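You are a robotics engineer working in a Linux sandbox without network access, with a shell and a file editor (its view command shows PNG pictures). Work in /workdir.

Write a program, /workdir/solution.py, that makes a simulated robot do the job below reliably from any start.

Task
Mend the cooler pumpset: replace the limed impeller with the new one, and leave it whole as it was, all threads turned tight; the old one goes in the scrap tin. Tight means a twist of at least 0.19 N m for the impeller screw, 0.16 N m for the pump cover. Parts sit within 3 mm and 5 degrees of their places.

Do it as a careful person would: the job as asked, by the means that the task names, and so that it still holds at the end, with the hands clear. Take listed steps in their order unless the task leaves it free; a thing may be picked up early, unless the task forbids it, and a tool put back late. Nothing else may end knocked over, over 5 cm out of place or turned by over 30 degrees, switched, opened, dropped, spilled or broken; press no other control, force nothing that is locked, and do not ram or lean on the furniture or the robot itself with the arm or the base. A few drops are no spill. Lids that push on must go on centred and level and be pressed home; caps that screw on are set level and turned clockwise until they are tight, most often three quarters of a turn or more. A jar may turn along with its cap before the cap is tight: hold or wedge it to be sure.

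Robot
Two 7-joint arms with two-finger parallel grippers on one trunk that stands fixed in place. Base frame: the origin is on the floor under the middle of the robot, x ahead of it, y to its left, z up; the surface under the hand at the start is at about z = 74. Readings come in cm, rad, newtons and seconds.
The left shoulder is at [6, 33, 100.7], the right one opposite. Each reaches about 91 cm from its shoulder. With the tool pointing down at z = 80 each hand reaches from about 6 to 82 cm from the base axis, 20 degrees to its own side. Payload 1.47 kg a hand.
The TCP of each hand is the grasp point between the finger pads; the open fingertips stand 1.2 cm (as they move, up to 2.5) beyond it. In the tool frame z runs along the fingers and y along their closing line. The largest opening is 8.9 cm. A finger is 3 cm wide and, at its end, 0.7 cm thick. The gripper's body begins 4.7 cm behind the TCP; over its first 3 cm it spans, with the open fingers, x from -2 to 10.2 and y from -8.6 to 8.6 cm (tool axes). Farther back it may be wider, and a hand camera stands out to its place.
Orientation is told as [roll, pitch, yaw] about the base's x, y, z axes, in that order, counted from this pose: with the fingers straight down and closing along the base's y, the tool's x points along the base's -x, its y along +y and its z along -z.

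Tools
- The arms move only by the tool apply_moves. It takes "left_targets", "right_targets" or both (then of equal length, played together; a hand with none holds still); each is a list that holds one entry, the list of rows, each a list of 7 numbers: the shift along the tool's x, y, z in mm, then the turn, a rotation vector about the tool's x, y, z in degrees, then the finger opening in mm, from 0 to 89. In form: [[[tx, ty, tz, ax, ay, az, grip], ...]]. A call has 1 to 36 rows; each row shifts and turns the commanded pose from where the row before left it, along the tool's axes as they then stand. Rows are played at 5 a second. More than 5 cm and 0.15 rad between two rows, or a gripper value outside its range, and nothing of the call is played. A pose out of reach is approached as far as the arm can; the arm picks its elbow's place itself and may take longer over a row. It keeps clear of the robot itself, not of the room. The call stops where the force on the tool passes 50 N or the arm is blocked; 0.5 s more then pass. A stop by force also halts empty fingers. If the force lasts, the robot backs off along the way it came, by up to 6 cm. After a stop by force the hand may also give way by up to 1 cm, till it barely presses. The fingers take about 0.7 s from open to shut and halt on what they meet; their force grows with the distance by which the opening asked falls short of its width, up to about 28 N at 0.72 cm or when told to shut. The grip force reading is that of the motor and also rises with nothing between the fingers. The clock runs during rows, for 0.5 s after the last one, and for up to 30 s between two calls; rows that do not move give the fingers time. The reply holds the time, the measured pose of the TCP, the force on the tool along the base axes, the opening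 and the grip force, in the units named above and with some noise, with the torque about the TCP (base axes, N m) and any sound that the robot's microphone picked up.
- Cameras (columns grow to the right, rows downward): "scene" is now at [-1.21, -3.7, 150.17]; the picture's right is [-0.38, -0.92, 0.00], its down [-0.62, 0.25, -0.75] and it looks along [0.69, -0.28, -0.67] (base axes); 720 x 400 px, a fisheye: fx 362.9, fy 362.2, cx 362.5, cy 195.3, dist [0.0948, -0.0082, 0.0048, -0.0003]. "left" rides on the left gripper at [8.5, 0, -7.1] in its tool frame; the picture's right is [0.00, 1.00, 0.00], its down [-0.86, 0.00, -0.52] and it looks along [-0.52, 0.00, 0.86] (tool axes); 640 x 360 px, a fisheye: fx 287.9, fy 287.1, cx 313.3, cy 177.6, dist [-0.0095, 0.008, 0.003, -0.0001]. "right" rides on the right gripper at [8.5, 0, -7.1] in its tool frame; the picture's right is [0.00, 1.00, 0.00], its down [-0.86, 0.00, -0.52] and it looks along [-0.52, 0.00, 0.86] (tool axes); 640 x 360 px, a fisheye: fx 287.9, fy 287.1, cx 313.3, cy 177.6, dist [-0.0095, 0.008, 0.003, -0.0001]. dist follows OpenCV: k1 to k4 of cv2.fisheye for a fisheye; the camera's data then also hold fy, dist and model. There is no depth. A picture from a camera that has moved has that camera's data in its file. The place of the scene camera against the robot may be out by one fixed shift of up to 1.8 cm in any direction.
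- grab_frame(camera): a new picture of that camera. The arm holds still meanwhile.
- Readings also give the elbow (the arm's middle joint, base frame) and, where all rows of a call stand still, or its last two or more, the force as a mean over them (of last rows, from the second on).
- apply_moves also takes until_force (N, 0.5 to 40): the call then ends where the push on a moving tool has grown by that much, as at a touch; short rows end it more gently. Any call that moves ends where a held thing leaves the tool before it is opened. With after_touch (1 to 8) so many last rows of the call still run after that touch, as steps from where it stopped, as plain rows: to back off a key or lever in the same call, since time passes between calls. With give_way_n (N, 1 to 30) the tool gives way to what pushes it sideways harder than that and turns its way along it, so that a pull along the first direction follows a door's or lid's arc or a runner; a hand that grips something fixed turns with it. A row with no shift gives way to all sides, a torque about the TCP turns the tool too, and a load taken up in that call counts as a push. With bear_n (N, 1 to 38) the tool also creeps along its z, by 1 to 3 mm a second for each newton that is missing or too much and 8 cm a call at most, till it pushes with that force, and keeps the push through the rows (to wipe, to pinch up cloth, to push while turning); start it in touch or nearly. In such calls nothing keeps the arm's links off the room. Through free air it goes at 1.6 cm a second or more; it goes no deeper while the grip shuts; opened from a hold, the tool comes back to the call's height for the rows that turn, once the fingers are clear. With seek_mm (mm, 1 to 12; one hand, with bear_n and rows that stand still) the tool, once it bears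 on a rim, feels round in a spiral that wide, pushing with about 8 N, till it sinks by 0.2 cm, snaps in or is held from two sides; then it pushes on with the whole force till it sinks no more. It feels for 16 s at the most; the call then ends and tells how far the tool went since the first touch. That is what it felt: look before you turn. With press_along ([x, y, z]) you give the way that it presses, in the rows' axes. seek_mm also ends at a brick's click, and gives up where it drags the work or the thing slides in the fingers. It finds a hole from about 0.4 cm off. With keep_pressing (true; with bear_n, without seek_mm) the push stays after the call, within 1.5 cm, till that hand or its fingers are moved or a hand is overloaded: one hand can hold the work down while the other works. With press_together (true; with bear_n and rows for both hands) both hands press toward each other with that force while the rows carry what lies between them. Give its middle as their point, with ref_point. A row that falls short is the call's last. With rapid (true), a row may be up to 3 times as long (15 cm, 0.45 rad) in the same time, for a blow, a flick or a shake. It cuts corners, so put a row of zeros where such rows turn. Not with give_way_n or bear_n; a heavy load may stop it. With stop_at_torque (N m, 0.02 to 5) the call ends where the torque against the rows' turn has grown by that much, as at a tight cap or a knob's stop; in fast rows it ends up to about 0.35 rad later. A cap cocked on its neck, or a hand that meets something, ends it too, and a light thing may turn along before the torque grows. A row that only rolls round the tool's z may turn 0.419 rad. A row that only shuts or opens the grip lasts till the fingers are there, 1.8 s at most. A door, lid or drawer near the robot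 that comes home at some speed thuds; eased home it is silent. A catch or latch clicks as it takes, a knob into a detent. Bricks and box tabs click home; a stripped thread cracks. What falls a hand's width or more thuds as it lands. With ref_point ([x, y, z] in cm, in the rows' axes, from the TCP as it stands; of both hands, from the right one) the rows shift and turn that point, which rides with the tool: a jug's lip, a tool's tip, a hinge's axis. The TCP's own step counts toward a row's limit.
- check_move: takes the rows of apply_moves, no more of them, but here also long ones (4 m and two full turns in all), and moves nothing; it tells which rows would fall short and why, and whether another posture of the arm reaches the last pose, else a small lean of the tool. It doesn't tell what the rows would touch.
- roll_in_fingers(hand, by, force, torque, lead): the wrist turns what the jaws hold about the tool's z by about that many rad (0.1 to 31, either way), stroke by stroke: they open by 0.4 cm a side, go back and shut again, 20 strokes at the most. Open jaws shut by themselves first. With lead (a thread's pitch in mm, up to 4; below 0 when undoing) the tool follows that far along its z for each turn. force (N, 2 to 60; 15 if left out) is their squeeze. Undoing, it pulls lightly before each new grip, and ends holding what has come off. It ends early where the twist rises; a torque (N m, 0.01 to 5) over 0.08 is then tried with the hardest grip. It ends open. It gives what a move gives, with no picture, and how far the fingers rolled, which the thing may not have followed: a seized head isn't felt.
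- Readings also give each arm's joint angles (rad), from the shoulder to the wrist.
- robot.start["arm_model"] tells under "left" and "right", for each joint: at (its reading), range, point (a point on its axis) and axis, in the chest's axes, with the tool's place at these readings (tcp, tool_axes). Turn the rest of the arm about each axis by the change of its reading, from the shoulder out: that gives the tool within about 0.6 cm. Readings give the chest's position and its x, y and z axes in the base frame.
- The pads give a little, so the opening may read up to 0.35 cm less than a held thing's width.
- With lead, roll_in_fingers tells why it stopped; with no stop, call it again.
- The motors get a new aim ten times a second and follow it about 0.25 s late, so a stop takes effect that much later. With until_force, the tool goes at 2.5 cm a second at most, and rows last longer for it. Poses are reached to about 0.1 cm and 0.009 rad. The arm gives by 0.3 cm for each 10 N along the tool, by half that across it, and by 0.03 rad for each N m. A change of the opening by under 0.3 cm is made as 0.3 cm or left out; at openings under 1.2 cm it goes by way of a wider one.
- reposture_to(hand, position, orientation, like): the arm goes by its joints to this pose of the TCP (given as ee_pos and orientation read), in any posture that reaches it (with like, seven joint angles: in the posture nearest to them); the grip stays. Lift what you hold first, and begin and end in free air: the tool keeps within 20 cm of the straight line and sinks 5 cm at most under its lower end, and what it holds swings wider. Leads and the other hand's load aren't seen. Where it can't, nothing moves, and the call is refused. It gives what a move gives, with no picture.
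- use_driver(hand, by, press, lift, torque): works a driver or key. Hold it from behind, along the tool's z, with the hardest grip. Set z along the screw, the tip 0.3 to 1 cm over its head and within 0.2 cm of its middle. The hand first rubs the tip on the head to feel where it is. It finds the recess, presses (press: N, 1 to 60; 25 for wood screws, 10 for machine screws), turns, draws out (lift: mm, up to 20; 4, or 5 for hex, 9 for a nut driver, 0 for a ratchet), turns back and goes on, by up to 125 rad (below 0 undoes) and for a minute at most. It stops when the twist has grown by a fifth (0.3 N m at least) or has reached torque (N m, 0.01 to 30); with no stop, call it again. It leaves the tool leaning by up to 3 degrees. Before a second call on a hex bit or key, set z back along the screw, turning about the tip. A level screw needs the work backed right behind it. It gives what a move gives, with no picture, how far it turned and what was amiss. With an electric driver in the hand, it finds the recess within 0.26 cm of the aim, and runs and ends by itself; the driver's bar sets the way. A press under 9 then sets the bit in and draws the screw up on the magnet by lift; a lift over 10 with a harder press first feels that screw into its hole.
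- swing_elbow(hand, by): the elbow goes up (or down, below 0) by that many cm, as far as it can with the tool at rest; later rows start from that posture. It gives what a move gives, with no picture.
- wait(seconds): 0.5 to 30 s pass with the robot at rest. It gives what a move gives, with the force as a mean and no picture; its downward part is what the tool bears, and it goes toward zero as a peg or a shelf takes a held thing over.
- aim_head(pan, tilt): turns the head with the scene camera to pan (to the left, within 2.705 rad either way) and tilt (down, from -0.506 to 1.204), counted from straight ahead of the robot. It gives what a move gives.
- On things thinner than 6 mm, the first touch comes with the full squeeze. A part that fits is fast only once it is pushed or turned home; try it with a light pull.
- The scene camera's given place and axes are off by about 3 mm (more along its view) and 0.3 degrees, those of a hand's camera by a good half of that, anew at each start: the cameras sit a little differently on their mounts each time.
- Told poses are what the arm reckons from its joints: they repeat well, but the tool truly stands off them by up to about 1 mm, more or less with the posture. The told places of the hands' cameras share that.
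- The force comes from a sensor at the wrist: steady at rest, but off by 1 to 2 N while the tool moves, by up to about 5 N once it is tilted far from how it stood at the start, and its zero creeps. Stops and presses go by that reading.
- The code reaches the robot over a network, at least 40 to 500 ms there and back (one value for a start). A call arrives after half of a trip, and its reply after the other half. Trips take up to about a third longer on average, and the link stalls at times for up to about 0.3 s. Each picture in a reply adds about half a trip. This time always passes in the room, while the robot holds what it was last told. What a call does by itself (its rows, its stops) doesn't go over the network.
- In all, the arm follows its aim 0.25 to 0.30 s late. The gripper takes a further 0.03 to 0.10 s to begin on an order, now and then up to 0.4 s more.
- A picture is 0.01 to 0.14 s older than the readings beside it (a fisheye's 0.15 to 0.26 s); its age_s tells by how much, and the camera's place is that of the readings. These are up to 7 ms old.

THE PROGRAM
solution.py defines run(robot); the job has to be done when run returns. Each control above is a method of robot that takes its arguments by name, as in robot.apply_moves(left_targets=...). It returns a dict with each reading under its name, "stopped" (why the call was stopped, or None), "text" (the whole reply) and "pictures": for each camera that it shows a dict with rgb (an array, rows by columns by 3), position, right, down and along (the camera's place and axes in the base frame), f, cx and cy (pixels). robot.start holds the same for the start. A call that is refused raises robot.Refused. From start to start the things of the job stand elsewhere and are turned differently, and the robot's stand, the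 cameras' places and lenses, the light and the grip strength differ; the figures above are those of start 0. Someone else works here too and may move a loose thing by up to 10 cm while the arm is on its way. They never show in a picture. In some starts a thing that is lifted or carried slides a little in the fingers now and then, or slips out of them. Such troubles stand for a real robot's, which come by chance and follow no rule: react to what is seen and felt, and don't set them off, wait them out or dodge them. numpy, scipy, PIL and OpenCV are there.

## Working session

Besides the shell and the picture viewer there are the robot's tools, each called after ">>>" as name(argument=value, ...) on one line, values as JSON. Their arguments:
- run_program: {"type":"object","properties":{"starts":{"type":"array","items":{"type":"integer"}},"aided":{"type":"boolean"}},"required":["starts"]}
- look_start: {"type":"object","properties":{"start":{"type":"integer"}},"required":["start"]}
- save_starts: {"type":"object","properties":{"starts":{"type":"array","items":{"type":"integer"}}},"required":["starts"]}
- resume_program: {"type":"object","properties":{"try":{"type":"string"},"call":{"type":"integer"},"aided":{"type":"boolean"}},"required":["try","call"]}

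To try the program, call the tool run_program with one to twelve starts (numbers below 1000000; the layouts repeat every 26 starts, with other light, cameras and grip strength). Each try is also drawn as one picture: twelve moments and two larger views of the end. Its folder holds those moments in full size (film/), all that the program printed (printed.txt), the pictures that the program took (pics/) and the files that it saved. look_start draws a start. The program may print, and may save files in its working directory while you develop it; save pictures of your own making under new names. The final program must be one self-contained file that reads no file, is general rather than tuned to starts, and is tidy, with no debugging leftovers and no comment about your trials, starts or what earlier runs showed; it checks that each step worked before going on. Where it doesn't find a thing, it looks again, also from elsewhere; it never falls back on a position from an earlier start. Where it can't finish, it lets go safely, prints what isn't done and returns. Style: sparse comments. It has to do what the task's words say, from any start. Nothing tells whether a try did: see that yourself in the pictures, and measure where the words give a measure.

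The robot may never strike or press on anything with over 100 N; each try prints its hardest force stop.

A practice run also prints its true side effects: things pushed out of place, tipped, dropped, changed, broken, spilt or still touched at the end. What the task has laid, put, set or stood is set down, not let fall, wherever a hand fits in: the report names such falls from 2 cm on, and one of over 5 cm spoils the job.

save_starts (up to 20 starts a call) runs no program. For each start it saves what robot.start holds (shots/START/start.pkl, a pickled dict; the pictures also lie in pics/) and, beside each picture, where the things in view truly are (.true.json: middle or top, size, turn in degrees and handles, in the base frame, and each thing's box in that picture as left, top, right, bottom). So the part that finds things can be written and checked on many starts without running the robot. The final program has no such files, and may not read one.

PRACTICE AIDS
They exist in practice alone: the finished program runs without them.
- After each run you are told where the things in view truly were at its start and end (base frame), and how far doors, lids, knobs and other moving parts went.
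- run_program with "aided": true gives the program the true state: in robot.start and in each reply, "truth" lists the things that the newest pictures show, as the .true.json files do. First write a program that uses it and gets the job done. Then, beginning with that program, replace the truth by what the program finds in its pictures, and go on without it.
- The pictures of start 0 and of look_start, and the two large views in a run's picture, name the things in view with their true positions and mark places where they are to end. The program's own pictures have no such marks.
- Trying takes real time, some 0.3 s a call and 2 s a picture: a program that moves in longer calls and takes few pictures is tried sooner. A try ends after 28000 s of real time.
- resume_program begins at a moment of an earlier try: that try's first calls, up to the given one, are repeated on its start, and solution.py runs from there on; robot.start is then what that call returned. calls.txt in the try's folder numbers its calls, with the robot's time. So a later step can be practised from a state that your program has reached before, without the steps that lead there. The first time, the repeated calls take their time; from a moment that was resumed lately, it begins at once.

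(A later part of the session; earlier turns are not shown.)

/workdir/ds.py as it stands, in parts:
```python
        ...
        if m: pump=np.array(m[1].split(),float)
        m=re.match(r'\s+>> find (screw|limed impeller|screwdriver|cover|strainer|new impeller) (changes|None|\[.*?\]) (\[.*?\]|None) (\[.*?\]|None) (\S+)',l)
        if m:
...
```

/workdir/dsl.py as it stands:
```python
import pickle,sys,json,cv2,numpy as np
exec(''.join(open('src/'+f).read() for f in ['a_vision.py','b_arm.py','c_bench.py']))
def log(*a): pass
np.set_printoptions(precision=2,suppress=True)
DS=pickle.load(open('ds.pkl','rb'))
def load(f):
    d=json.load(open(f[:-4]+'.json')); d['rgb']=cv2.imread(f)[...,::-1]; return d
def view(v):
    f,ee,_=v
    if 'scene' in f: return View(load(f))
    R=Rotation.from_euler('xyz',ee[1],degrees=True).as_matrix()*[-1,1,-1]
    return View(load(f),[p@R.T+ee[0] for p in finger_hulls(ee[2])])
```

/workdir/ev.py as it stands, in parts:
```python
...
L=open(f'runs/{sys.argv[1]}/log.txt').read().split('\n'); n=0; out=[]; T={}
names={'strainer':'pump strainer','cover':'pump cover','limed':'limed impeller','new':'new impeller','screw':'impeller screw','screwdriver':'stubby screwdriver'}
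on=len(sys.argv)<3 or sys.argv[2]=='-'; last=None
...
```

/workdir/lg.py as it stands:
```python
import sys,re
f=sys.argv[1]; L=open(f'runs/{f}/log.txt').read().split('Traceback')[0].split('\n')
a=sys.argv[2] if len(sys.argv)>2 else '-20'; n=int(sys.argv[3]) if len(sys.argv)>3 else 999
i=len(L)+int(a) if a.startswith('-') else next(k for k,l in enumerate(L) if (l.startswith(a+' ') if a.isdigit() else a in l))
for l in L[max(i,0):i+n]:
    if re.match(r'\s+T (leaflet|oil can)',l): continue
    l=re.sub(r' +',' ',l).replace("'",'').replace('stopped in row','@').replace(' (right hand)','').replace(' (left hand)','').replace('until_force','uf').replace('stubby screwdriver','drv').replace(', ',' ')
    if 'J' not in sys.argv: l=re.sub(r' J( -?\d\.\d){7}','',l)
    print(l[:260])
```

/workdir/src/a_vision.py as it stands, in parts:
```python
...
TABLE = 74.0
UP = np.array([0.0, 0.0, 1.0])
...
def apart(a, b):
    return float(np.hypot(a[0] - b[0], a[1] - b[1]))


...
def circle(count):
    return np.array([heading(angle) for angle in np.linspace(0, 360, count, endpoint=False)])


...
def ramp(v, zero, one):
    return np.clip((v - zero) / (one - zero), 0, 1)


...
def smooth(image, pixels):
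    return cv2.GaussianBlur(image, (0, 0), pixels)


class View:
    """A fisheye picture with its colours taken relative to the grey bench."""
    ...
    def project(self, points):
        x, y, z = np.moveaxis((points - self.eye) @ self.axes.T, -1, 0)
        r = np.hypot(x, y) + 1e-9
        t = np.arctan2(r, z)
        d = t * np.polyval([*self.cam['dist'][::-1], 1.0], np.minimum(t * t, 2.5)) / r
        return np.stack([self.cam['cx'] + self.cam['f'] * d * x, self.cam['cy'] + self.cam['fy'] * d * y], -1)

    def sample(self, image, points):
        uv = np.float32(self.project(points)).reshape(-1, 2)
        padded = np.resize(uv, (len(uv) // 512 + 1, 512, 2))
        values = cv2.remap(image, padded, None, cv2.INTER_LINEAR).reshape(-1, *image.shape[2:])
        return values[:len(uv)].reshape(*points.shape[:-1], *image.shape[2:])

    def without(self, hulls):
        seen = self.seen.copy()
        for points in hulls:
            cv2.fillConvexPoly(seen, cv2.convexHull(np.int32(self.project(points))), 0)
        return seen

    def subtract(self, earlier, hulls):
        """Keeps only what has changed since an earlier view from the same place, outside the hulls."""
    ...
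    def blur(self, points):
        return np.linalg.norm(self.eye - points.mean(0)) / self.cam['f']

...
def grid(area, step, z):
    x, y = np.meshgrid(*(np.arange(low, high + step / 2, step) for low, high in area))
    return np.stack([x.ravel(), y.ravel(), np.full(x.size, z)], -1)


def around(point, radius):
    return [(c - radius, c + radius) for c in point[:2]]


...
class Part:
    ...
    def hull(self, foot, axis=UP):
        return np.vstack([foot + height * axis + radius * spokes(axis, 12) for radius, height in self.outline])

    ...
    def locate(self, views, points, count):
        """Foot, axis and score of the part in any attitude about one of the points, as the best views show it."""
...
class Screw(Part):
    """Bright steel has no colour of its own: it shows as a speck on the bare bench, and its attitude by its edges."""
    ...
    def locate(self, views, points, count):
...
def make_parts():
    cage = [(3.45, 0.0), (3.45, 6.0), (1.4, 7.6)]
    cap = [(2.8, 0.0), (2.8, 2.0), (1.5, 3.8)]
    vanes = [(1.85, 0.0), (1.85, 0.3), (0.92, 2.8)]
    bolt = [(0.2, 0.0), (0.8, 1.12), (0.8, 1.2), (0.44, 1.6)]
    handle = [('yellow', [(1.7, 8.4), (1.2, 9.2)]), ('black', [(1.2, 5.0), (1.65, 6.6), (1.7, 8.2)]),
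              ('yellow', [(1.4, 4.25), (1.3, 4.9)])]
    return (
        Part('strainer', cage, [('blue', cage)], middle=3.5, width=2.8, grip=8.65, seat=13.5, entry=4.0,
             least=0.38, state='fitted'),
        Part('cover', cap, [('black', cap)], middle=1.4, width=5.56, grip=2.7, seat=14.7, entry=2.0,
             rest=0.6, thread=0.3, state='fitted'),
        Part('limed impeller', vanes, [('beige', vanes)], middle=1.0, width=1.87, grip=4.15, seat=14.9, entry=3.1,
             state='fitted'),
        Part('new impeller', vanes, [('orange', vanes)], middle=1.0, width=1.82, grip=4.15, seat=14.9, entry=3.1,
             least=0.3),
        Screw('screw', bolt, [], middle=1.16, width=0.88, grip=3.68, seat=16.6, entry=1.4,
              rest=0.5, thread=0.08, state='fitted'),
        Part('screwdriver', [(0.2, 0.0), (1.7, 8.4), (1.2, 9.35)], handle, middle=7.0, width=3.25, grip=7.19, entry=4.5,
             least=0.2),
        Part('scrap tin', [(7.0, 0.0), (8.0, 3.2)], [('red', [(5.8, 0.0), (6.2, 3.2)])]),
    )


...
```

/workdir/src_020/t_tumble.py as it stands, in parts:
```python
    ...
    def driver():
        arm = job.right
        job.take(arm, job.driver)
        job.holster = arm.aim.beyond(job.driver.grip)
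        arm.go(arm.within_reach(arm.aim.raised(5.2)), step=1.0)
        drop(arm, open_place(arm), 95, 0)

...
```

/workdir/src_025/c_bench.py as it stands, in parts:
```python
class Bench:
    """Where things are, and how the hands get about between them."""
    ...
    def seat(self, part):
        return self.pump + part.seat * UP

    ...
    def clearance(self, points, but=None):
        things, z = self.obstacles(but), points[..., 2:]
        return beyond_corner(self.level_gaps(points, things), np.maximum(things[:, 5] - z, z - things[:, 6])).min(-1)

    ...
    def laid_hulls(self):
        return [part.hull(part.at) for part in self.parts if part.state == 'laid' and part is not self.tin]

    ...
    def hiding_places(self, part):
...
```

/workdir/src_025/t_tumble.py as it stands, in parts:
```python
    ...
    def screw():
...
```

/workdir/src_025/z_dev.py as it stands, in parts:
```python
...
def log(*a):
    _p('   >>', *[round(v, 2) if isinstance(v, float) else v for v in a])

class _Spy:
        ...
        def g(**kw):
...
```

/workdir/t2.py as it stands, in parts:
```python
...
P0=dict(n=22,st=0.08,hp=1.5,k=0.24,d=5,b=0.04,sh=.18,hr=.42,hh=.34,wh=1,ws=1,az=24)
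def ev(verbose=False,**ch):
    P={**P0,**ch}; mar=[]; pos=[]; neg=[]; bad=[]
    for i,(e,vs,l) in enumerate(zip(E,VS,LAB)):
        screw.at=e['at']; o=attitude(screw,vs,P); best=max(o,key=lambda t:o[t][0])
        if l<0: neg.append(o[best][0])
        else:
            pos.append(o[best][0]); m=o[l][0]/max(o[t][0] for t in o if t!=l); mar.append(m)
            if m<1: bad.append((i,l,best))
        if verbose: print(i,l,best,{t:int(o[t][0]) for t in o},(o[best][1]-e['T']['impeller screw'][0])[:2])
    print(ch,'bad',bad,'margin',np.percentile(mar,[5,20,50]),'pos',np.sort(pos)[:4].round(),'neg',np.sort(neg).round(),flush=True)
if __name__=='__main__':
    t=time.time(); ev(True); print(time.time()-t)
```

```bash
cd /workdir; cat > t3.py <<'E'
from t2 import *
P0.update(n=18,st=0.1,d=3)
L=[dict(),dict(d=5),dict(d=1),dict(wh=0.4),dict(wh=1.8),dict(ws=1.5),dict(ws=.6),dict(k=.1),dict(k=.5),dict(hp=2.5),dict(hp=1.0),dict(b=0),dict(b=.1),dict(hh=.2),dict(hr=.36),dict(sh=.22),dict(sh=.15),dict(az=36)]
for c in L[int(sys.argv[1])::2]: ev(**c)
E
(OMP_NUM_THREADS=1 python3 t3.py 0 > a.txt & OMP_NUM_THREADS=1 python3 t3.py 1 > b.txt; wait); cat a.txt b.txt
```

```text
{} bad [(0, 61, 133), (28, 61, 133), (42, 61, 133), (48, 180, 0)] margin [0.96 1.15 1.55] pos [15. 15. 16. 16.] neg [-2. -0.  0. 13. 15. 15. 18. 19. 24.]
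{'d': 1} bad [(0, 61, 133), (1, 61, 133), (28, 61, 133), (42, 61, 133), (48, 180, 0)] margin [0.95 1.26 1.58] pos [11. 13. 13. 14.] neg [-2. -1. -0. 11. 12. 12. 15. 16. 20.]
{'wh': 1.8} bad [(0, 61, 0), (11, 180, 0), (14, 180, 0), (28, 61, 133), (36, 180, 0), (48, 180, 0), (57, 180, 0)] margin [0.89 1.08 1.32] pos [17. 18. 18. 18.] neg [-2. -0.  0. 17. 18. 19. 22. 24. 29.]
{'ws': 0.6} bad [(0, 61, 0), (11, 180, 0), (28, 61, 133), (42, 61, 133), (48, 180, 0)] margin [0.96 1.08 1.38] pos [14. 14. 15. 16.] neg [-2. -0.  0. 13. 15. 17. 18. 19. 19.]
{'k': 0.5} bad [(0, 61, 133), (1, 61, 133), (28, 61, 133), (42, 61, 133)] margin [0.97 1.13 1.6 ] pos [ 8. 10. 10. 10.] neg [-3. -2. -2.  7.  9.  9. 12. 13. 16.]
{'hp': 1.0} bad [(0, 61, 133), (28, 61, 133), (30, 61, 133), (42, 61, 133)] margin [0.95 1.15 1.62] pos [10. 11. 11. 12.] neg [-2. -1. -1.  9. 10. 10. 14. 15. 18.]
{'b': 0.1} bad [(0, 61, 133), (28, 61, 133), (42, 61, 133)] margin [0.97 1.25 1.81] pos [ 8.  9. 10. 10.] neg [-7. -6. -6.  8.  9.  9. 11. 12. 17.]
{'hr': 0.36} bad [(11, 180, 0), (28, 61, 133), (42, 61, 133)] margin [0.98 1.17 1.63] pos [15. 16. 16. 17.] neg [-2. -0.  0. 13. 15. 15. 17. 19. 23.]
{'sh': 0.15} bad [(0, 61, 133), (11, 180, 0), (28, 61, 133), (48, 180, 0)] margin [0.98 1.15 1.53] pos [14. 16. 16. 17.] neg [-2. -0.  0. 13. 15. 16. 19. 19. 23.]
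{'d': 5} bad [(0, 61, 0), (11, 180, 0), (28, 61, 133), (48, 180, 0)] margin [0.92 1.12 1.37] pos [15. 17. 17. 18.] neg [-2. -0.  0. 15. 16. 16. 18. 20. 24.]
{'wh': 0.4} bad [(0, 61, 133), (28, 61, 133), (30, 61, 133), (42, 61, 133)] margin [0.93 1.21 1.58] pos [13. 14. 14. 15.] neg [-1. -0.  0. 13. 13. 13. 17. 17. 20.]
{'ws': 1.5} bad [(28, 61, 133), (35, 61, 133), (42, 61, 133), (48, 180, 0)] margin [0.99 1.12 1.68] pos [15. 16. 16. 18.] neg [-2. -1.  0. 16. 17. 18. 23. 25. 29.]
{'k': 0.1} bad [(0, 61, 133), (28, 61, 133), (42, 61, 133), (48, 180, 0)] margin [0.97 1.16 1.45] pos [20. 22. 24. 24.] neg [ 1.  3.  4. 20. 23. 23. 24. 26. 32.]
{'hp': 2.5} bad [(11, 180, 0), (13, 61, 0), (28, 61, 133), (36, 180, 61), (48, 180, 0)] margin [0.98 1.14 1.5 ] pos [18. 20. 20. 20.] neg [-1.  1.  1. 18. 21. 22. 22. 22. 28.]
{'b': 0} bad [(0, 61, 133), (11, 180, 0), (28, 61, 133), (42, 61, 133), (48, 180, 0)] margin [0.98 1.12 1.43] pos [19. 19. 20. 21.] neg [ 2.  4.  4. 17. 20. 20. 22. 23. 28.]
{'hh': 0.2} bad [(0, 61, 0), (11, 180, 0), (12, 61, 133), (28, 61, 133), (36, 180, 61)] margin [0.97 1.2  1.52] pos [14. 16. 17. 17.] neg [-2. -0.  0. 14. 15. 16. 18. 19. 22.]
{'sh': 0.22} bad [(0, 61, 133), (28, 61, 133), (38, 61, 133), (42, 61, 133), (48, 180, 0)] margin [0.93 1.21 1.53] pos [15. 16. 17. 17.] neg [-2. -0.  0. 14. 15. 15. 18. 20. 23.]
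{'az': 36} bad [(0, 61, 133), (1, 61, 133), (28, 61, 133), (42, 61, 133), (48, 180, 0)] margin [0.95 1.16 1.52] pos [15. 16. 17. 17.] neg [-2. -0. -0. 14. 15. 16. 20. 20. 26.]
```

```bash
cd /workdir; cat > t4.py <<'E'
from dsl import *
E=[e for e in DS if e['kind']=='changes' and e['part']=='screw']
C=[e for e in DS if e['kind']=='close']
NAMES={'strainer':'pump strainer','cover':'pump cover','limed impeller':'limed impeller','new impeller':'new impeller'}
def bench(e,T):
    b=Bench.__new__(Bench); b.parts=make_parts(); b.strainer,b.cover,b.old,b.new,b.screw,b.driver,b.tin=b.parts
    b.pump=e['pump']; b.finds=[]
    d=e['T'].get('stubby screwdriver',([*(b.pump+[4,-27,5.5])],))[0]; b.holster=b.driver.at=np.array([d[0],d[1],74.76]); b.tin.at=np.array([*e['T']['scrap tin'][0][:2],74.])
    for p in b.parts[:4]:
        c=np.array(T[NAMES[p.name]][0]); p.at=np.array([*c[:2],74.]); p.state='laid' if c[2]<80 else 'fitted'
    b.screw.state='lost'; b.screw.at=b.pump+[50,50,0]
    return b
REC={}
def rec(e):
    if e['run'] not in REC: REC[e['run']]=[(view(v),bench(e,e['rec'][-1][2]).laid_hulls()) for v in e['rec']]
    return REC[e['run']]
def truth(e):
    later=[c for c in C if c['run']==e['run'] and 0<c['n']-e['n']<9]
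    t=np.array((later[0] if later else e)['T']['impeller screw'][0])
    if later and 2<apart(t,later[0]['at'])<5.5: t=later[0]['at']
    return t
def ev(show=None):
    res=[]
    for i,e in enumerate(E):
        b=bench(e,e['T']); known=b.laid_hulls()+[b.cover.hull(b.seat(b.cover))]
        vs=[view(v).subtract(old,known+h) for v,(old,h) in zip(e['views'],rec(e))]
        pts=b.hiding_places(b.screw); t=truth(e); near=np.linalg.norm((pts-t)[:,:2],axis=1)<2.5
        f=b.screw.locate(vs,pts[~near],3); g=b.screw.locate(vs,pts[near],3) if near.any() else (t,0,np.nan)
        res.append((g[2],f[2],apart(g[0],t)))
        if show: print(i,e['run'],e['n'],'true %.2f d%.1f'%(g[2],apart(g[0],t)),(t-b.pump)[:2],'false %.2f'%f[2],(f[0]-b.pump))
        if show==i: cv2.imwrite('v/a.png',np.vstack([np.hstack([np.uint8(np.clip(128+v.tone*400,0,255)) for v in vs[k:k+2]]) for k in (0,2)]))
    r=np.array(res); print('true',np.sort(r[:,0])[:8],'false',np.sort(r[:,1])[-8:],'wins',(r[:,0]>r[:,1]).sum(),'of',np.isfinite(r[:,0]).sum(),'d',np.percentile(r[:,2],[50,90,100]))
if __name__=='__main__': ev(int(sys.argv[1]))
E
time python3 t4.py 6
```

```text
0 026_start365 165 true 1.20 d0.3 [-7.14  4.73] false 0.48 [-13.34  13.89  -0.54]
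1 026_start365 185 true 1.17 d0.4 [-7.24  7.93] false 0.56 [-4.94 -7.39  1.26]
2 026_start365 204 true 0.70 d0.4 [-6.34 11.37] false 0.53 [4.58 7.17 1.26]
3 026_start365 223 true 0.97 d0.3 [-6.34 12.43] false 0.60 [-2.7   3.53  1.26]
4 026_start365 242 true 0.91 d1.4 [-8.84 13.43] false 0.53 [4.58 7.17 1.26]
5 026_start365 268 true 0.94 d0.7 [-9.24 15.03] false 0.49 [4.58 7.45 1.26]
6 026_start365 289 true 0.56 d0.7 [-12.04  15.83] false 0.56 [5.14 7.17 1.26]
7 026_start365 314 true 0.63 d0.7 [-12.04  15.83] false 0.53 [-0.46 -4.03  1.26]
8 026_start365 336 true 0.52 d0.4 [-12.04  15.83] false 0.67 [4.58 7.45 1.26]
9 026_start365 357 true 0.51 d0.4 [-17.24  18.83] false 0.65 [4.58 7.45 1.26]
10 026_start365 382 true 0.79 d0.5 [-17.24  18.83] false 0.47 [-12.5   13.33  -0.54]
11 026_start365 401 true 0.74 d1.5 [-18.04  19.53] false 0.61 [4.58 7.17 1.26]
12 026_start365 426 true 1.26 d0.4 [-17.34  20.73] false 0.51 [-5.5  -7.67 -0.54]
13 026_start366 153 true 0.71 d0.7 [-7.42  4.97] false 0.80 [-11.18  -7.55  -0.64]
14 026_start366 173 true 0.53 d0.8 [-6.7   9.81] false 0.78 [-10.9   -7.55  -0.64]
15 026_start366 195 true 1.12 d0.7 [-7.32 16.17] false 0.45 [-12.58   9.25  -0.64]
16 026_start366 214 true 1.08 d0.7 [-9.32 16.97] false 0.74 [-10.9   -7.55  -0.64]
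17 026_start366 256 true 1.19 d1.1 [-12.52  17.67] false 0.72 [-10.9   -7.55  -0.64]
18 026_start366 277 true 1.42 d1.0 [-11.12  20.57] false 0.82 [4.22 7.57 1.16]
19 026_start366 296 true 0.91 d0.3 [-12.3   18.49] false 0.75 [-10.9   -7.55  -0.64]
20 026_start366 317 true 1.48 d0.6 [-10.52  20.57] false 0.45 [-12.86   9.25  -0.64]
21 026_start366 337 true 1.16 d1.3 [-12.32  23.27] false 0.46 [-12.02   8.13  -0.64]
22 026_start366 362 true 0.90 d0.5 [-11.52  21.47] false 0.75 [-11.18  -7.83  -0.64]
23 026_start366 398 true 1.14 d0.6 [-12.02  18.27] false 0.70 [-10.9   -8.39  -0.64]
24 026_start366 418 true 0.93 d1.1 [-11.22  20.57] false 0.64 [-11.18  -7.83  -0.64]
25 026_start371 156 true 0.59 d1.1 [-7.98  8.68] false 0.97 [4.54 7.78 1.26]
26 026_start371 180 true 0.43 d0.5 [-7.98  8.68] false 0.70 [-10.3   14.78  -0.54]
27 026_start371 217 true 1.19 d0.5 [-10.48   8.68] false 1.00 [0.06 4.42 1.26]
28 026_start371 236 true 0.72 d0.1 [-13.88   7.78] false 0.57 [-10.02  14.78  -0.54]
29 026_start371 298 true 1.28 d0.1 [12.52 -2.62] false 0.70 [0.9  4.14 1.26]
30 026_start371 318 true 1.12 d0.3 [14.62 -1.22] false 0.49 [-10.02  14.5   -0.54]
31 026_start375 160 true 0.67 d1.2 [-11.56  12.19] false 0.43 [-2.54 -3.13  1.19]
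32 026_start375 179 true 1.27 d0.5 [-6.96 16.99] false 0.54 [ -5.34 -12.37  -0.61]
33 026_start375 235 true 1.30 d0.7 [-12.96  14.09] false 0.52 [-0.02 -4.81  1.19]
34 026_start375 275 true 0.87 d1.1 [-12.36  -0.21] false 0.54 [-0.02 -3.97  1.19]
35 026_start375 296 true 0.82 d0.2 [-15.56  -3.61] false 0.58 [ -5.34 -12.65  -0.61]
36 026_start375 336 true 1.16 d1.1 [-14.26  16.19] false 0.76 [-0.02  4.15  1.19]
37 026_start375 377 true 0.86 d1.1 [-13.36  13.49] false 0.42 [-0.02  4.15  1.19]
38 026_start375 396 true 0.89 d0.8 [-11.96  14.69] false 0.56 [ -5.34 -12.37  -0.61]
39 026_start375 437 true 1.74 d0.6 [-3.76  9.69] false 0.67 [-0.02  4.43  1.19]
40 026_start375 456 true 0.30 d0.9 [-4.46  9.49] false 0.57 [ -5.34 -12.65  -0.61]
41 026_start384 178 true nan d0.0 [ -0.11 101.28] false 0.88 [-1.09 17.38 -0.6 ]
42 026_start384 204 true nan d0.0 [ -0.11 101.28] false 0.85 [-1.09 17.38 -0.6 ]
43 026_start384 231 true nan d0.0 [ -0.11 101.28] false 0.74 [-0.81 17.38 -0.6 ]
44 026_start384 258 true nan d0.0 [ -0.11 101.28] false 0.93 [-1.09 17.38 -0.6 ]
45 026_start384 277 true nan d0.0 [ -0.11 101.28] false 0.50 [-0.53 -5.3   1.2 ]
46 026_start389 160 true 0.81 d0.1 [-8.97  5.2 ] false 0.77 [ 0.07 -3.96  1.23]
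47 026_start389 180 true 1.22 d0.3 [-9.77  3.  ] false 0.52 [-10.29  14.52  -0.57]
48 026_start389 220 true 1.08 d0.5 [-7.47  8.7 ] false 0.49 [-10.01  14.8   -0.57]
49 026_start389 262 true 0.97 d0.8 [-14.17   0.7 ] false 0.54 [-1.05 -4.24  1.23]
50 026_start389 282 true 0.96 d0.3 [-14.67  -1.1 ] false 0.71 [-10.29  14.8   -0.57]
51 026_start389 325 true 1.16 d1.0 [-15.67  -4.5 ] false 0.70 [ -4.97 -12.36  -0.57]
52 026_start389 345 true 0.66 d0.4 [-14.97  -6.3 ] false 0.68 [ -4.97 -12.36  -0.57]
53 026_start389 364 true 0.86 d0.4 [-14.27  -4.2 ] false 0.66 [-10.57  14.8   -0.57]
54 026_start389 445 true 0.69 d0.3 [-15.07  -6.9 ] false 0.57 [ -4.97 -12.36  -0.57]
true [0.3  0.43 0.51 0.52 0.53 0.56 0.59 0.63] false [0.78 0.8  0.82 0.85 0.88 0.93 0.97 1.  ] wins 42 of 50 d [0.54 1.11 1.47]
real	1m32.607s
user	2m14.203s
sys	0m16.668s
```

View /workdir/v/a.png

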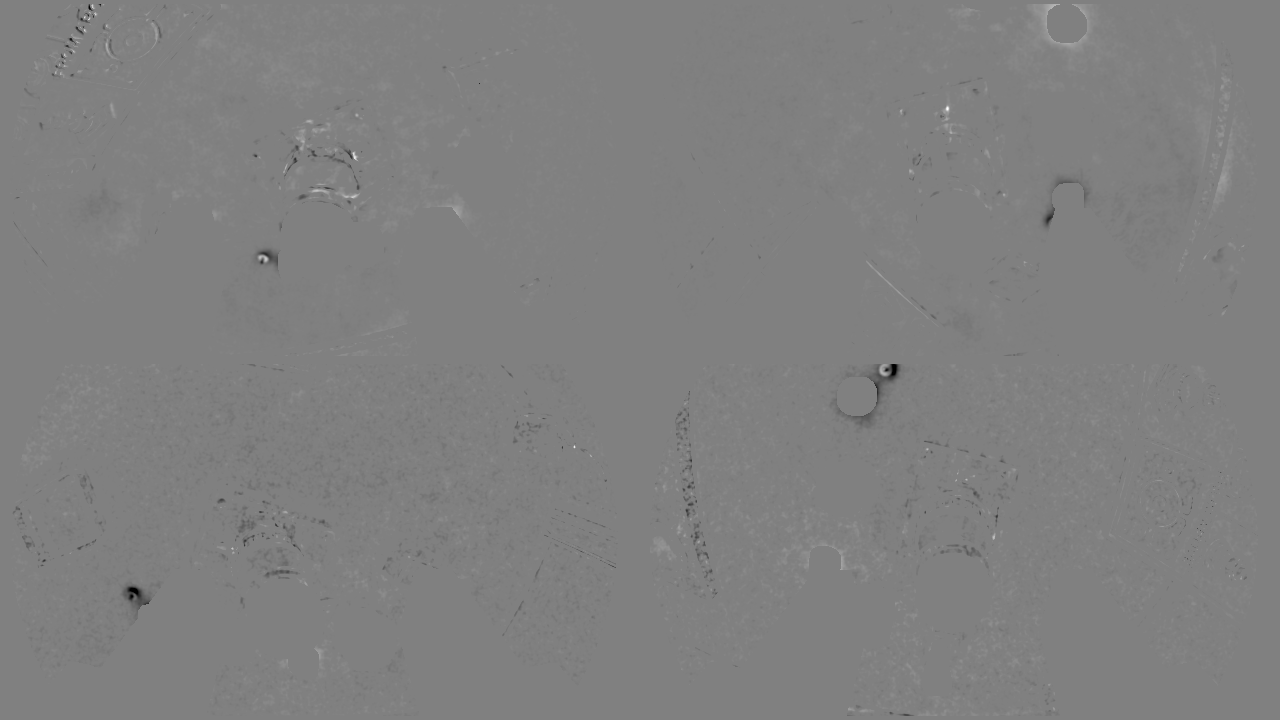

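```bash
cd /workdir; cat > t5.py <<'E'
import t4
from t4 import *
P={}
def subtract(self, earlier, hulls):
    ground = grid(around(self.eye, 40), 4.0, TABLE)
    ground = ground[self.sample(self.seen, ground) > 0.9]
    warp = cv2.findHomography(earlier.project(ground), self.project(ground))[0]
    old, new = np.log(cv2.warpPerspective(earlier.rgb, warp, self.seen.shape[::-1]) + 0.05), np.log(self.rgb + 0.05)
    low,high=cv2.erode(old, None), cv2.dilate(old, None)
    change = (new - np.clip(new, low, high)) / (1 + P['k'] * smooth(high - low, P['s']))
    keep=cv2.erode(self.without(hulls), np.ones((P['e'],)*2), borderValue=0)
    if P['soft']: keep*=ramp(smooth(keep,P['soft']),0.5,1.0)
    change *= keep[..., None]
    self.tone = change.mean(2)
    self.masks = {'grey': self.seen}
    return self
def locate(self, views, points, count):
    scores, ring = [], points + 2.4 * circle(12)[:, None]
    for view in views:
        pixel = view.blur(points)
        detail = smooth(view.tone, 0.12 / pixel) - smooth(view.tone, P['hp'] / pixel)
        detail = np.sqrt(smooth(detail ** 2, 0.45 / pixel))
        busy = np.sort(view.sample(detail, ring), 0)[P['q']]
        seen = view.sample(view.seen, ring).min(0) if P['ring'] else view.sample(view.seen, points)
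        scores.append(view.sample(detail, points) / (P['bz'] * busy + 0.02) * seen)
    scores = np.sort(scores, 0)
    scores = scores[-2] if P['m']==0 else np.sqrt(scores[-2]*scores[-1]) if P['m']==1 else (scores[-1]*scores[-2]*(scores[-3]+.1))**(1/3)
    return points[np.argmax(scores)] - self.middle * UP, UP, float(scores.max())
View.subtract=subtract; Screw.locate=locate
_v=t4.view; cache={}
import copy
def cv(v):
    if v[0] not in cache: cache[v[0]]=_v(v)
    return copy.copy(cache[v[0]])
t4.view=cv
_h=Bench.hiding_places
def hp(s,p):
    pts=grid(around(s.pump,26),0.35,TABLE); pts[:,2]=s.ground(pts,TABLE+2)+0.6
    return pts[s.clearance(pts,p)>-0.3]
Bench.hiding_places=hp
P0=dict(k=6,s=1.5,e=9,soft=0,hp=0.6,q=8,ring=1,bz=6,m=0)
P0.update(eval(sys.argv[2]))
for c in eval(sys.argv[3])[int(sys.argv[1])::2]:
    P.clear(); P.update({**P0,**c}); print(c,end=' '); ev(); sys.stdout.flush()
E
cat > par.sh <<'E'
f=$1; shift
(OMP_NUM_THREADS=1 python3 $f 0 "$@" > a.txt & OMP_NUM_THREADS=1 python3 $f 1 "$@" > b.txt; wait); cat a.txt b.txt
E
time sh par.sh t5.py "{}" "[{},dict(k=15),dict(soft=5),dict(hp=1.2),dict(hp=1.2,soft=5,k=15),dict(ring=0),dict(bz=3),dict(m=1),dict(m=2),dict(q=10)]"
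```

```text
{} true [0.24 0.45 0.46 0.51 0.51 0.54 0.57 0.61] false [0.56 0.58 0.59 0.6  0.61 0.62 0.68 0.68] wins 47 of 50 d [0.59 1.26 1.5 ]
{'soft': 5} true [0.3  0.44 0.46 0.49 0.59 0.61 0.63 0.65] false [0.44 0.48 0.52 0.55 0.56 0.58 0.6  0.68] wins 49 of 50 d [0.59 1.22 1.71]
{'hp': 1.2, 'soft': 5, 'k': 15} true [0.25 0.48 0.49 0.5  0.53 0.56 0.58 0.61] false [0.46 0.46 0.46 0.47 0.48 0.49 0.51 0.52] wins 48 of 50 d [0.59 1.32 1.77]
{'bz': 3} true [0.44 0.8  0.83 0.87 0.9  0.94 1.02 1.02] false [0.95 1.   1.   1.03 1.04 1.05 1.07 1.1 ] wins 48 of 50 d [0.56 1.22 1.5 ]
{'m': 2} true [0.31 0.33 0.34 0.36 0.39 0.4  0.4  0.4 ] false [0.5  0.5  0.53 0.53 0.53 0.57 0.59 0.66] wins 42 of 50 d [0.69 1.4  1.8 ]
{'k': 15} true [0.21 0.45 0.48 0.49 0.5  0.54 0.55 0.56] false [0.5  0.51 0.56 0.59 0.6  0.61 0.62 0.66] wins 48 of 50 d [0.59 1.24 1.5 ]
{'hp': 1.2} true [0.25 0.44 0.47 0.51 0.51 0.52 0.54 0.55] false [0.53 0.53 0.58 0.6  0.64 0.65 0.67 0.71] wins 47 of 50 d [0.58 1.21 1.77]
{'ring': 0} true [0.45 0.46 0.47 0.51 0.61 0.63 0.65 0.66] false [0.72 0.74 0.76 0.78 0.79 0.83 0.89 0.92] wins 44 of 50 d [0.59 1.21 1.69]
{'m': 1} true [0.33 0.49 0.55 0.6  0.64 0.66 0.69 0.69] false [0.62 0.64 0.67 0.68 0.69 0.7  0.7  0.88] wins 47 of 50 d [0.66 1.12 1.5 ]
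{'q': 10} true [0.19 0.19 0.25 0.36 0.37 0.41 0.41 0.42] false [0.38 0.38 0.44 0.45 0.45 0.5  0.51 0.59] wins 46 of 50 d [0.49 0.83 1.35]
real	1m32.579s
user	2m55.458s
sys	0m7.728s
```

```bash
cd /workdir; time sh par.sh t5.py "dict(k=15,soft=5,bz=3)" "[{},dict(m=1),dict(ring=0),dict(ring=0,m=1),dict(bz=1.5,m=1),dict(bz=0,m=1),dict(bz=0),dict(soft=8,e=3,m=1),dict(k=30,m=1),dict(s=2.5,m=1),dict(hp=.9,m=1),dict(bz=1.5,m=1,ring=0)]"
```

```text
{} true [0.49 0.7  0.74 0.77 0.81 0.96 0.96 1.  ] false [0.7  0.71 0.73 0.75 0.77 0.78 0.84 0.87] wins 48 of 50 d [0.59 1.22 1.71]
{'ring': 0} true [0.72 0.74 0.77 0.81 0.83 0.96 1.   1.05] false [0.74 0.75 0.76 0.77 0.78 0.79 0.84 0.87] wins 48 of 50 d [0.62 1.23 1.71]
{'bz': 1.5, 'm': 1} true [0.91 0.97 1.43 1.44 1.5  1.52 1.64 1.72] false [1.5  1.5  1.53 1.58 1.58 1.61 1.62 1.63] wins 48 of 50 d [0.7  1.21 1.44]
{'bz': 0} true [1.28 1.73 2.16 2.44 2.69 2.72 2.77 2.85] false [26.6  26.66 26.69 26.76 26.84 26.85 26.91 26.97] wins 27 of 50 d [0.69 1.25 2.11]
{'k': 30, 'm': 1} true [0.51 0.58 0.9  0.92 0.92 0.96 0.97 1.08] false [0.86 0.9  0.92 0.92 0.96 0.96 0.96 1.05] wins 48 of 50 d [0.7  1.21 1.44]
{'hp': 0.9, 'm': 1} true [0.54 0.81 0.91 0.98 0.98 1.07 1.11 1.17] false [0.92 0.95 0.95 0.96 0.98 0.99 0.99 1.01] wins 48 of 50 d [0.71 1.17 1.44]
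{'m': 1} true [0.54 0.76 0.9  0.95 1.03 1.03 1.05 1.18] false [0.88 0.88 0.88 0.89 0.92 0.92 0.94 0.95] wins 49 of 50 d [0.69 1.2  1.44]
{'ring': 0, 'm': 1} true [0.84 0.94 0.95 1.02 1.03 1.03 1.05 1.18] false [0.88 0.89 0.89 0.92 0.94 0.94 0.95 0.95] wins 50 of 50 d [0.67 1.12 1.44]
{'bz': 0, 'm': 1} true [1.33 2.35 2.84 2.94 3.14 3.33 3.43 3.49] false [27.01 27.08 27.79 27.98 27.98 28.   28.02 28.07] wins 27 of 50 d [0.72 1.11 2.43]
{'soft': 8, 'e': 3, 'm': 1} true [0.54 0.82 0.86 0.95 0.96 1.03 1.05 1.18] false [0.93 0.93 0.94 0.95 0.96 0.97 1.01 1.02] wins 49 of 50 d [0.69 1.21 1.44]
{'s': 2.5, 'm': 1} true [0.57 0.74 0.94 0.95 1.04 1.06 1.17 1.21] false [0.8  0.81 0.81 0.85 0.85 0.86 0.88 0.91] wins 49 of 50 d [0.69 1.2  1.44]
{'bz': 1.5, 'm': 1, 'ring': 0} true [1.04 1.44 1.45 1.5  1.52 1.72 1.72 1.73] false [1.5  1.5  1.53 1.58 1.58 1.61 1.62 1.68] wins 48 of 50 d [0.67 1.17 1.44]
real	2m7.361s
user	4m2.327s
sys	0m9.057s
```

```bash
cd /workdir; for a in "384 238 6" "384 285 5" "389 128 9" "375 444 5" "375 463 6"; do set -- $a; echo "== $1"; python3 lg.py 026_start$1 $2 $3 J | sed 's/stops so far.*//; s/press_along[^}]*//' | cut -c1-250 ; done
```

```text
== 384
238 t806.0 R r26 [55.1 -54.01 102.07] [ 0.1 -0.2 -113.1] F [0.1 0.2 0.4] Tz 0.03 w 1.16 J -0.4 0.2 0.0 1.7 -0.0 1.3 -1.6 
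 >> route left None 0 [ 55. 54. 102.] [57. -0. 91.] [102 101 100 100 99 99 98 98 97 96 96 95 95 94 94 93 94 95 97 99 99 99 99]
239 t813.3 L r28 [56.65 0.05 90.65] [ 0.8 39.4 -89.8] F [0.2 -0.6 0.4] Tz 0.03 w 0.0 J 0.9 1.1 -0.3 0.7 -0.3 1.9 2.2 
240 t820.4 L r35 {uf: 3.0} [56.73 -0.07 79.01] [ 0.4 39.8 -90.1] F [-0.8 -0.8 1.5] Tz -0.06 w 0.0 J 0.9 1.2 -0.2 0.8 -0.3 1.6 2.3 @ 32: TOUCH
241 t821.6 L r6 {uf: 3.0} [56.75 -0.06 79.03] [ 0.7 40. -89.8] F [-1.0 -0.8 1.5] Tz -0.04 w 0.0 J 0.9 1.2 -0.2 0.8 -0.3 1.6 2.3 @ 2: TOUCH
 >> TROUBLE the fingers met something beside the screw
== 384
285 t949.4 R r22 [62.69 -8.08 92.22] [-11.1 -24.8 115. ] F [-0.1 0.7 1.1] Tz 0.04 w 0.0 J 0.1 0.5 0.2 1.7 0.5 1.0 1.2 
286 t956.8 R r34 {uf: 3.0} [62.74 -8.24 78.73] [-11.1 -24.8 115. ] F [-0.3 0.4 1.1] Tz 0.02 w 0.0 J 0.1 0.7 0.2 1.7 0.5 0.7 1.1 
287 t959.5 R r27 {uf: 8} [66.4 -6.97 78.84] [-11. -24.5 114.9] F [1.5 -1.4 1.5] Tz 0.02 w 0.0 J 0.2 0.8 0.2 1.5 0.5 0.8 1.1 @ 10: TOUCH 
288 t961.3 R r6 [66.26 -7.13 81.9] [-10.3 -24.6 114.5] F [3.3 -3.1 -11.6] Tz 0.06 w 0.0 J 0.2 0.7 0.2 1.5 0.5 0.8 1.2 
 >> route right None 0 [66. -7. 83.] [ 72. -4. 101.] [95 95 95 96 99 100 100]
== 389
128 grab_frame {camera: right}
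 >> sight limed impeller [52.17 4.05 74. ] 0.8
129 t367.8 R r2 [52.05 3.97 80.85] [ 0. -0.1 -141.3] F [-0.1 0.3 0.0] Tz -0.01 w 2.18 J 0.3 0.6 0.5 1.7 -0.4 0.9 0.2 
130 t369.5 R r5 {uf: 3.0} [52.04 3.99 79.42] [ 0. -0.1 -141.3] F [0.0 0.0 0.1] Tz -0.01 w 2.18 J 0.3 0.7 0.5 1.7 -0.4 0.9 0.2 
131 t373.2 R r10 [52.06 3.98 79.63] [ -0.1 0.1 -51. ] F [-0.5 0.1 0.0] Tz -0.01 w 1.41 J 0.1 0.8 0.8 1.7 -0.6 1.0 -1.2 
132 t375.2 R r8 {uf: 2.0} [52.07 4.01 79.31] [ 0. 0.1 -51. ] F [-0.2 0.1 0.4] Tz -0.01 w 1.48 J 0.1 0.8 0.8 1.7 -0.6 0.9 -1.2 @ 7: TOUCH
133 t376.0 R r2 [52.1 4.05 79.31] [ 0.2 0. -51. ] F [-0.2 0.3 -0.2] Tz -0.01 w 1.52 J 0.1 0.8 0.8 1.7 -0.6 0.9 -1.2 @ 1: the force on the tool passed its limit at 50 N (the readings are from after the stop) 
 T impeller screw [52.2 3.9 76.5] tilt 0 yaw -39.0 rel [-0.18 -0.03 2.81]
 T limed impeller [52.4 4.2 75.4] tilt 0 yaw -118.0 rel [-0.07 0.31 3.91]
== 375
444 t1267.1 L r23 [63.61 1.61 80.43] [-0.1 40. 90. ] F [-0.3 0.0 1.2] Tz 0.0 w 0.0 J -0.1 0.8 0.6 1.7 0.4 0.6 -1.7 
445 t1270.4 L r10 {uf: 3.0} [63.68 1.61 76.85] [-0.2 40. 90. ] F [-0.2 0.4 1.7] Tz 0.01 w 0.0 J -0.1 0.9 0.6 1.6 0.4 0.6 -1.7 @ 10: TOUCH
446 t1274.6 L r17 {uf: 8} [55.62 1.64 76.85] [-0.2 40. 90. ] F [-0.7 0.2 1.1] Tz 0.05 w 0.0 J -0.2 0.8 0.7 2.0 0.5 0.4 -1.8 
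 T impeller screw [60.6 -0.5 74.5] tilt 60 yaw 179.0 rel [ 0.13 -4.97 3.2 ]
447 t1276.5 L r6 [55.6 1.61 80.73] [-0.2 39.9 90. ] F [-0.6 0.0 0.7] Tz 0.04 w 0.0 J -0.3 0.7 0.8 2.0 0.5 0.4 -1.7 
== 375
463 t1320.2 R r14 [61.95 1.04 80.51] [ 30.7 -27. -97.5] F [0.0 0.1 -1.5] Tz -0.01 w 0.0 J 0.8 0.8 -0.1 1.4 -0.8 1.0 -0.4 
464 t1323.0 R r10 {uf: 3.0} [61.9 1.01 76.8] [ 30.7 -27. -97.6] F [0.2 0.2 -1.5] Tz -0.01 w 0.0 J 0.8 0.9 -0.1 1.4 -0.8 1.0 -0.3 
465 t1327.1 R r17 {uf: 8} [53.92 1.05 76.9] [ 30.6 -27. -97.5] F [0.2 -0.2 -1.7] Tz -0.01 w 0.0 J 0.9 0.7 -0.1 1.7 -0.8 1.0 -0.2 
 T impeller screw [55.8 -1.2 74.5] tilt 60 yaw -49.0 rel [-0.68 0.31 3.71]
466 t1329.1 R r6 [53.88 0.98 80.89] [ 30.6 -27. -97.5] F [0.0 0.3 -2.0] Tz -0.03 w 0.0 J 0.9 0.6 -0.1 1.7 -0.8 1.0 -0.2 
 >> route right None 0 [54. 1. 81.] [ 72. -13. 101.] [86 86 86 86 93 94 95 96 96 98 97 99 101]
```

```bash
cd /workdir; cat > t6.py <<'E'
from dsl import *
E=[e for e in DS if e['part']=='screwdriver' and e['kind']=='near' and e['run'].endswith(('378','376'))]
ims=[]
for e in E:
  for v in e['views']:
    V=view(v); c=np.array([69,-32,79.])
    if np.linalg.norm(V.eye-c)<27:
        g=grid(around(c,6),0.04,79.).reshape(301,301,3)
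        if V.sample(V.seen,c[None])[0]>.9:
            im=V.sample(np.ascontiguousarray(V.cam['rgb'][...,::-1]),g).copy()
            for k in range(0,301,25): im[k,:6]=255; im[:6,k]=255
            cv2.putText(im,e['run'][-3:]+':%d'%e['n'],(10,20),0,0.5,(0,255,255),1); ims.append(im)
ims=ims[:10]
while len(ims)%5: ims.append(ims[0]*0)
cv2.imwrite('v/a.png',np.vstack([np.hstack(ims[i:i+5]) for i in range(0,len(ims),5)]))
E
python3 t6.py
```

```text
(no output)
```

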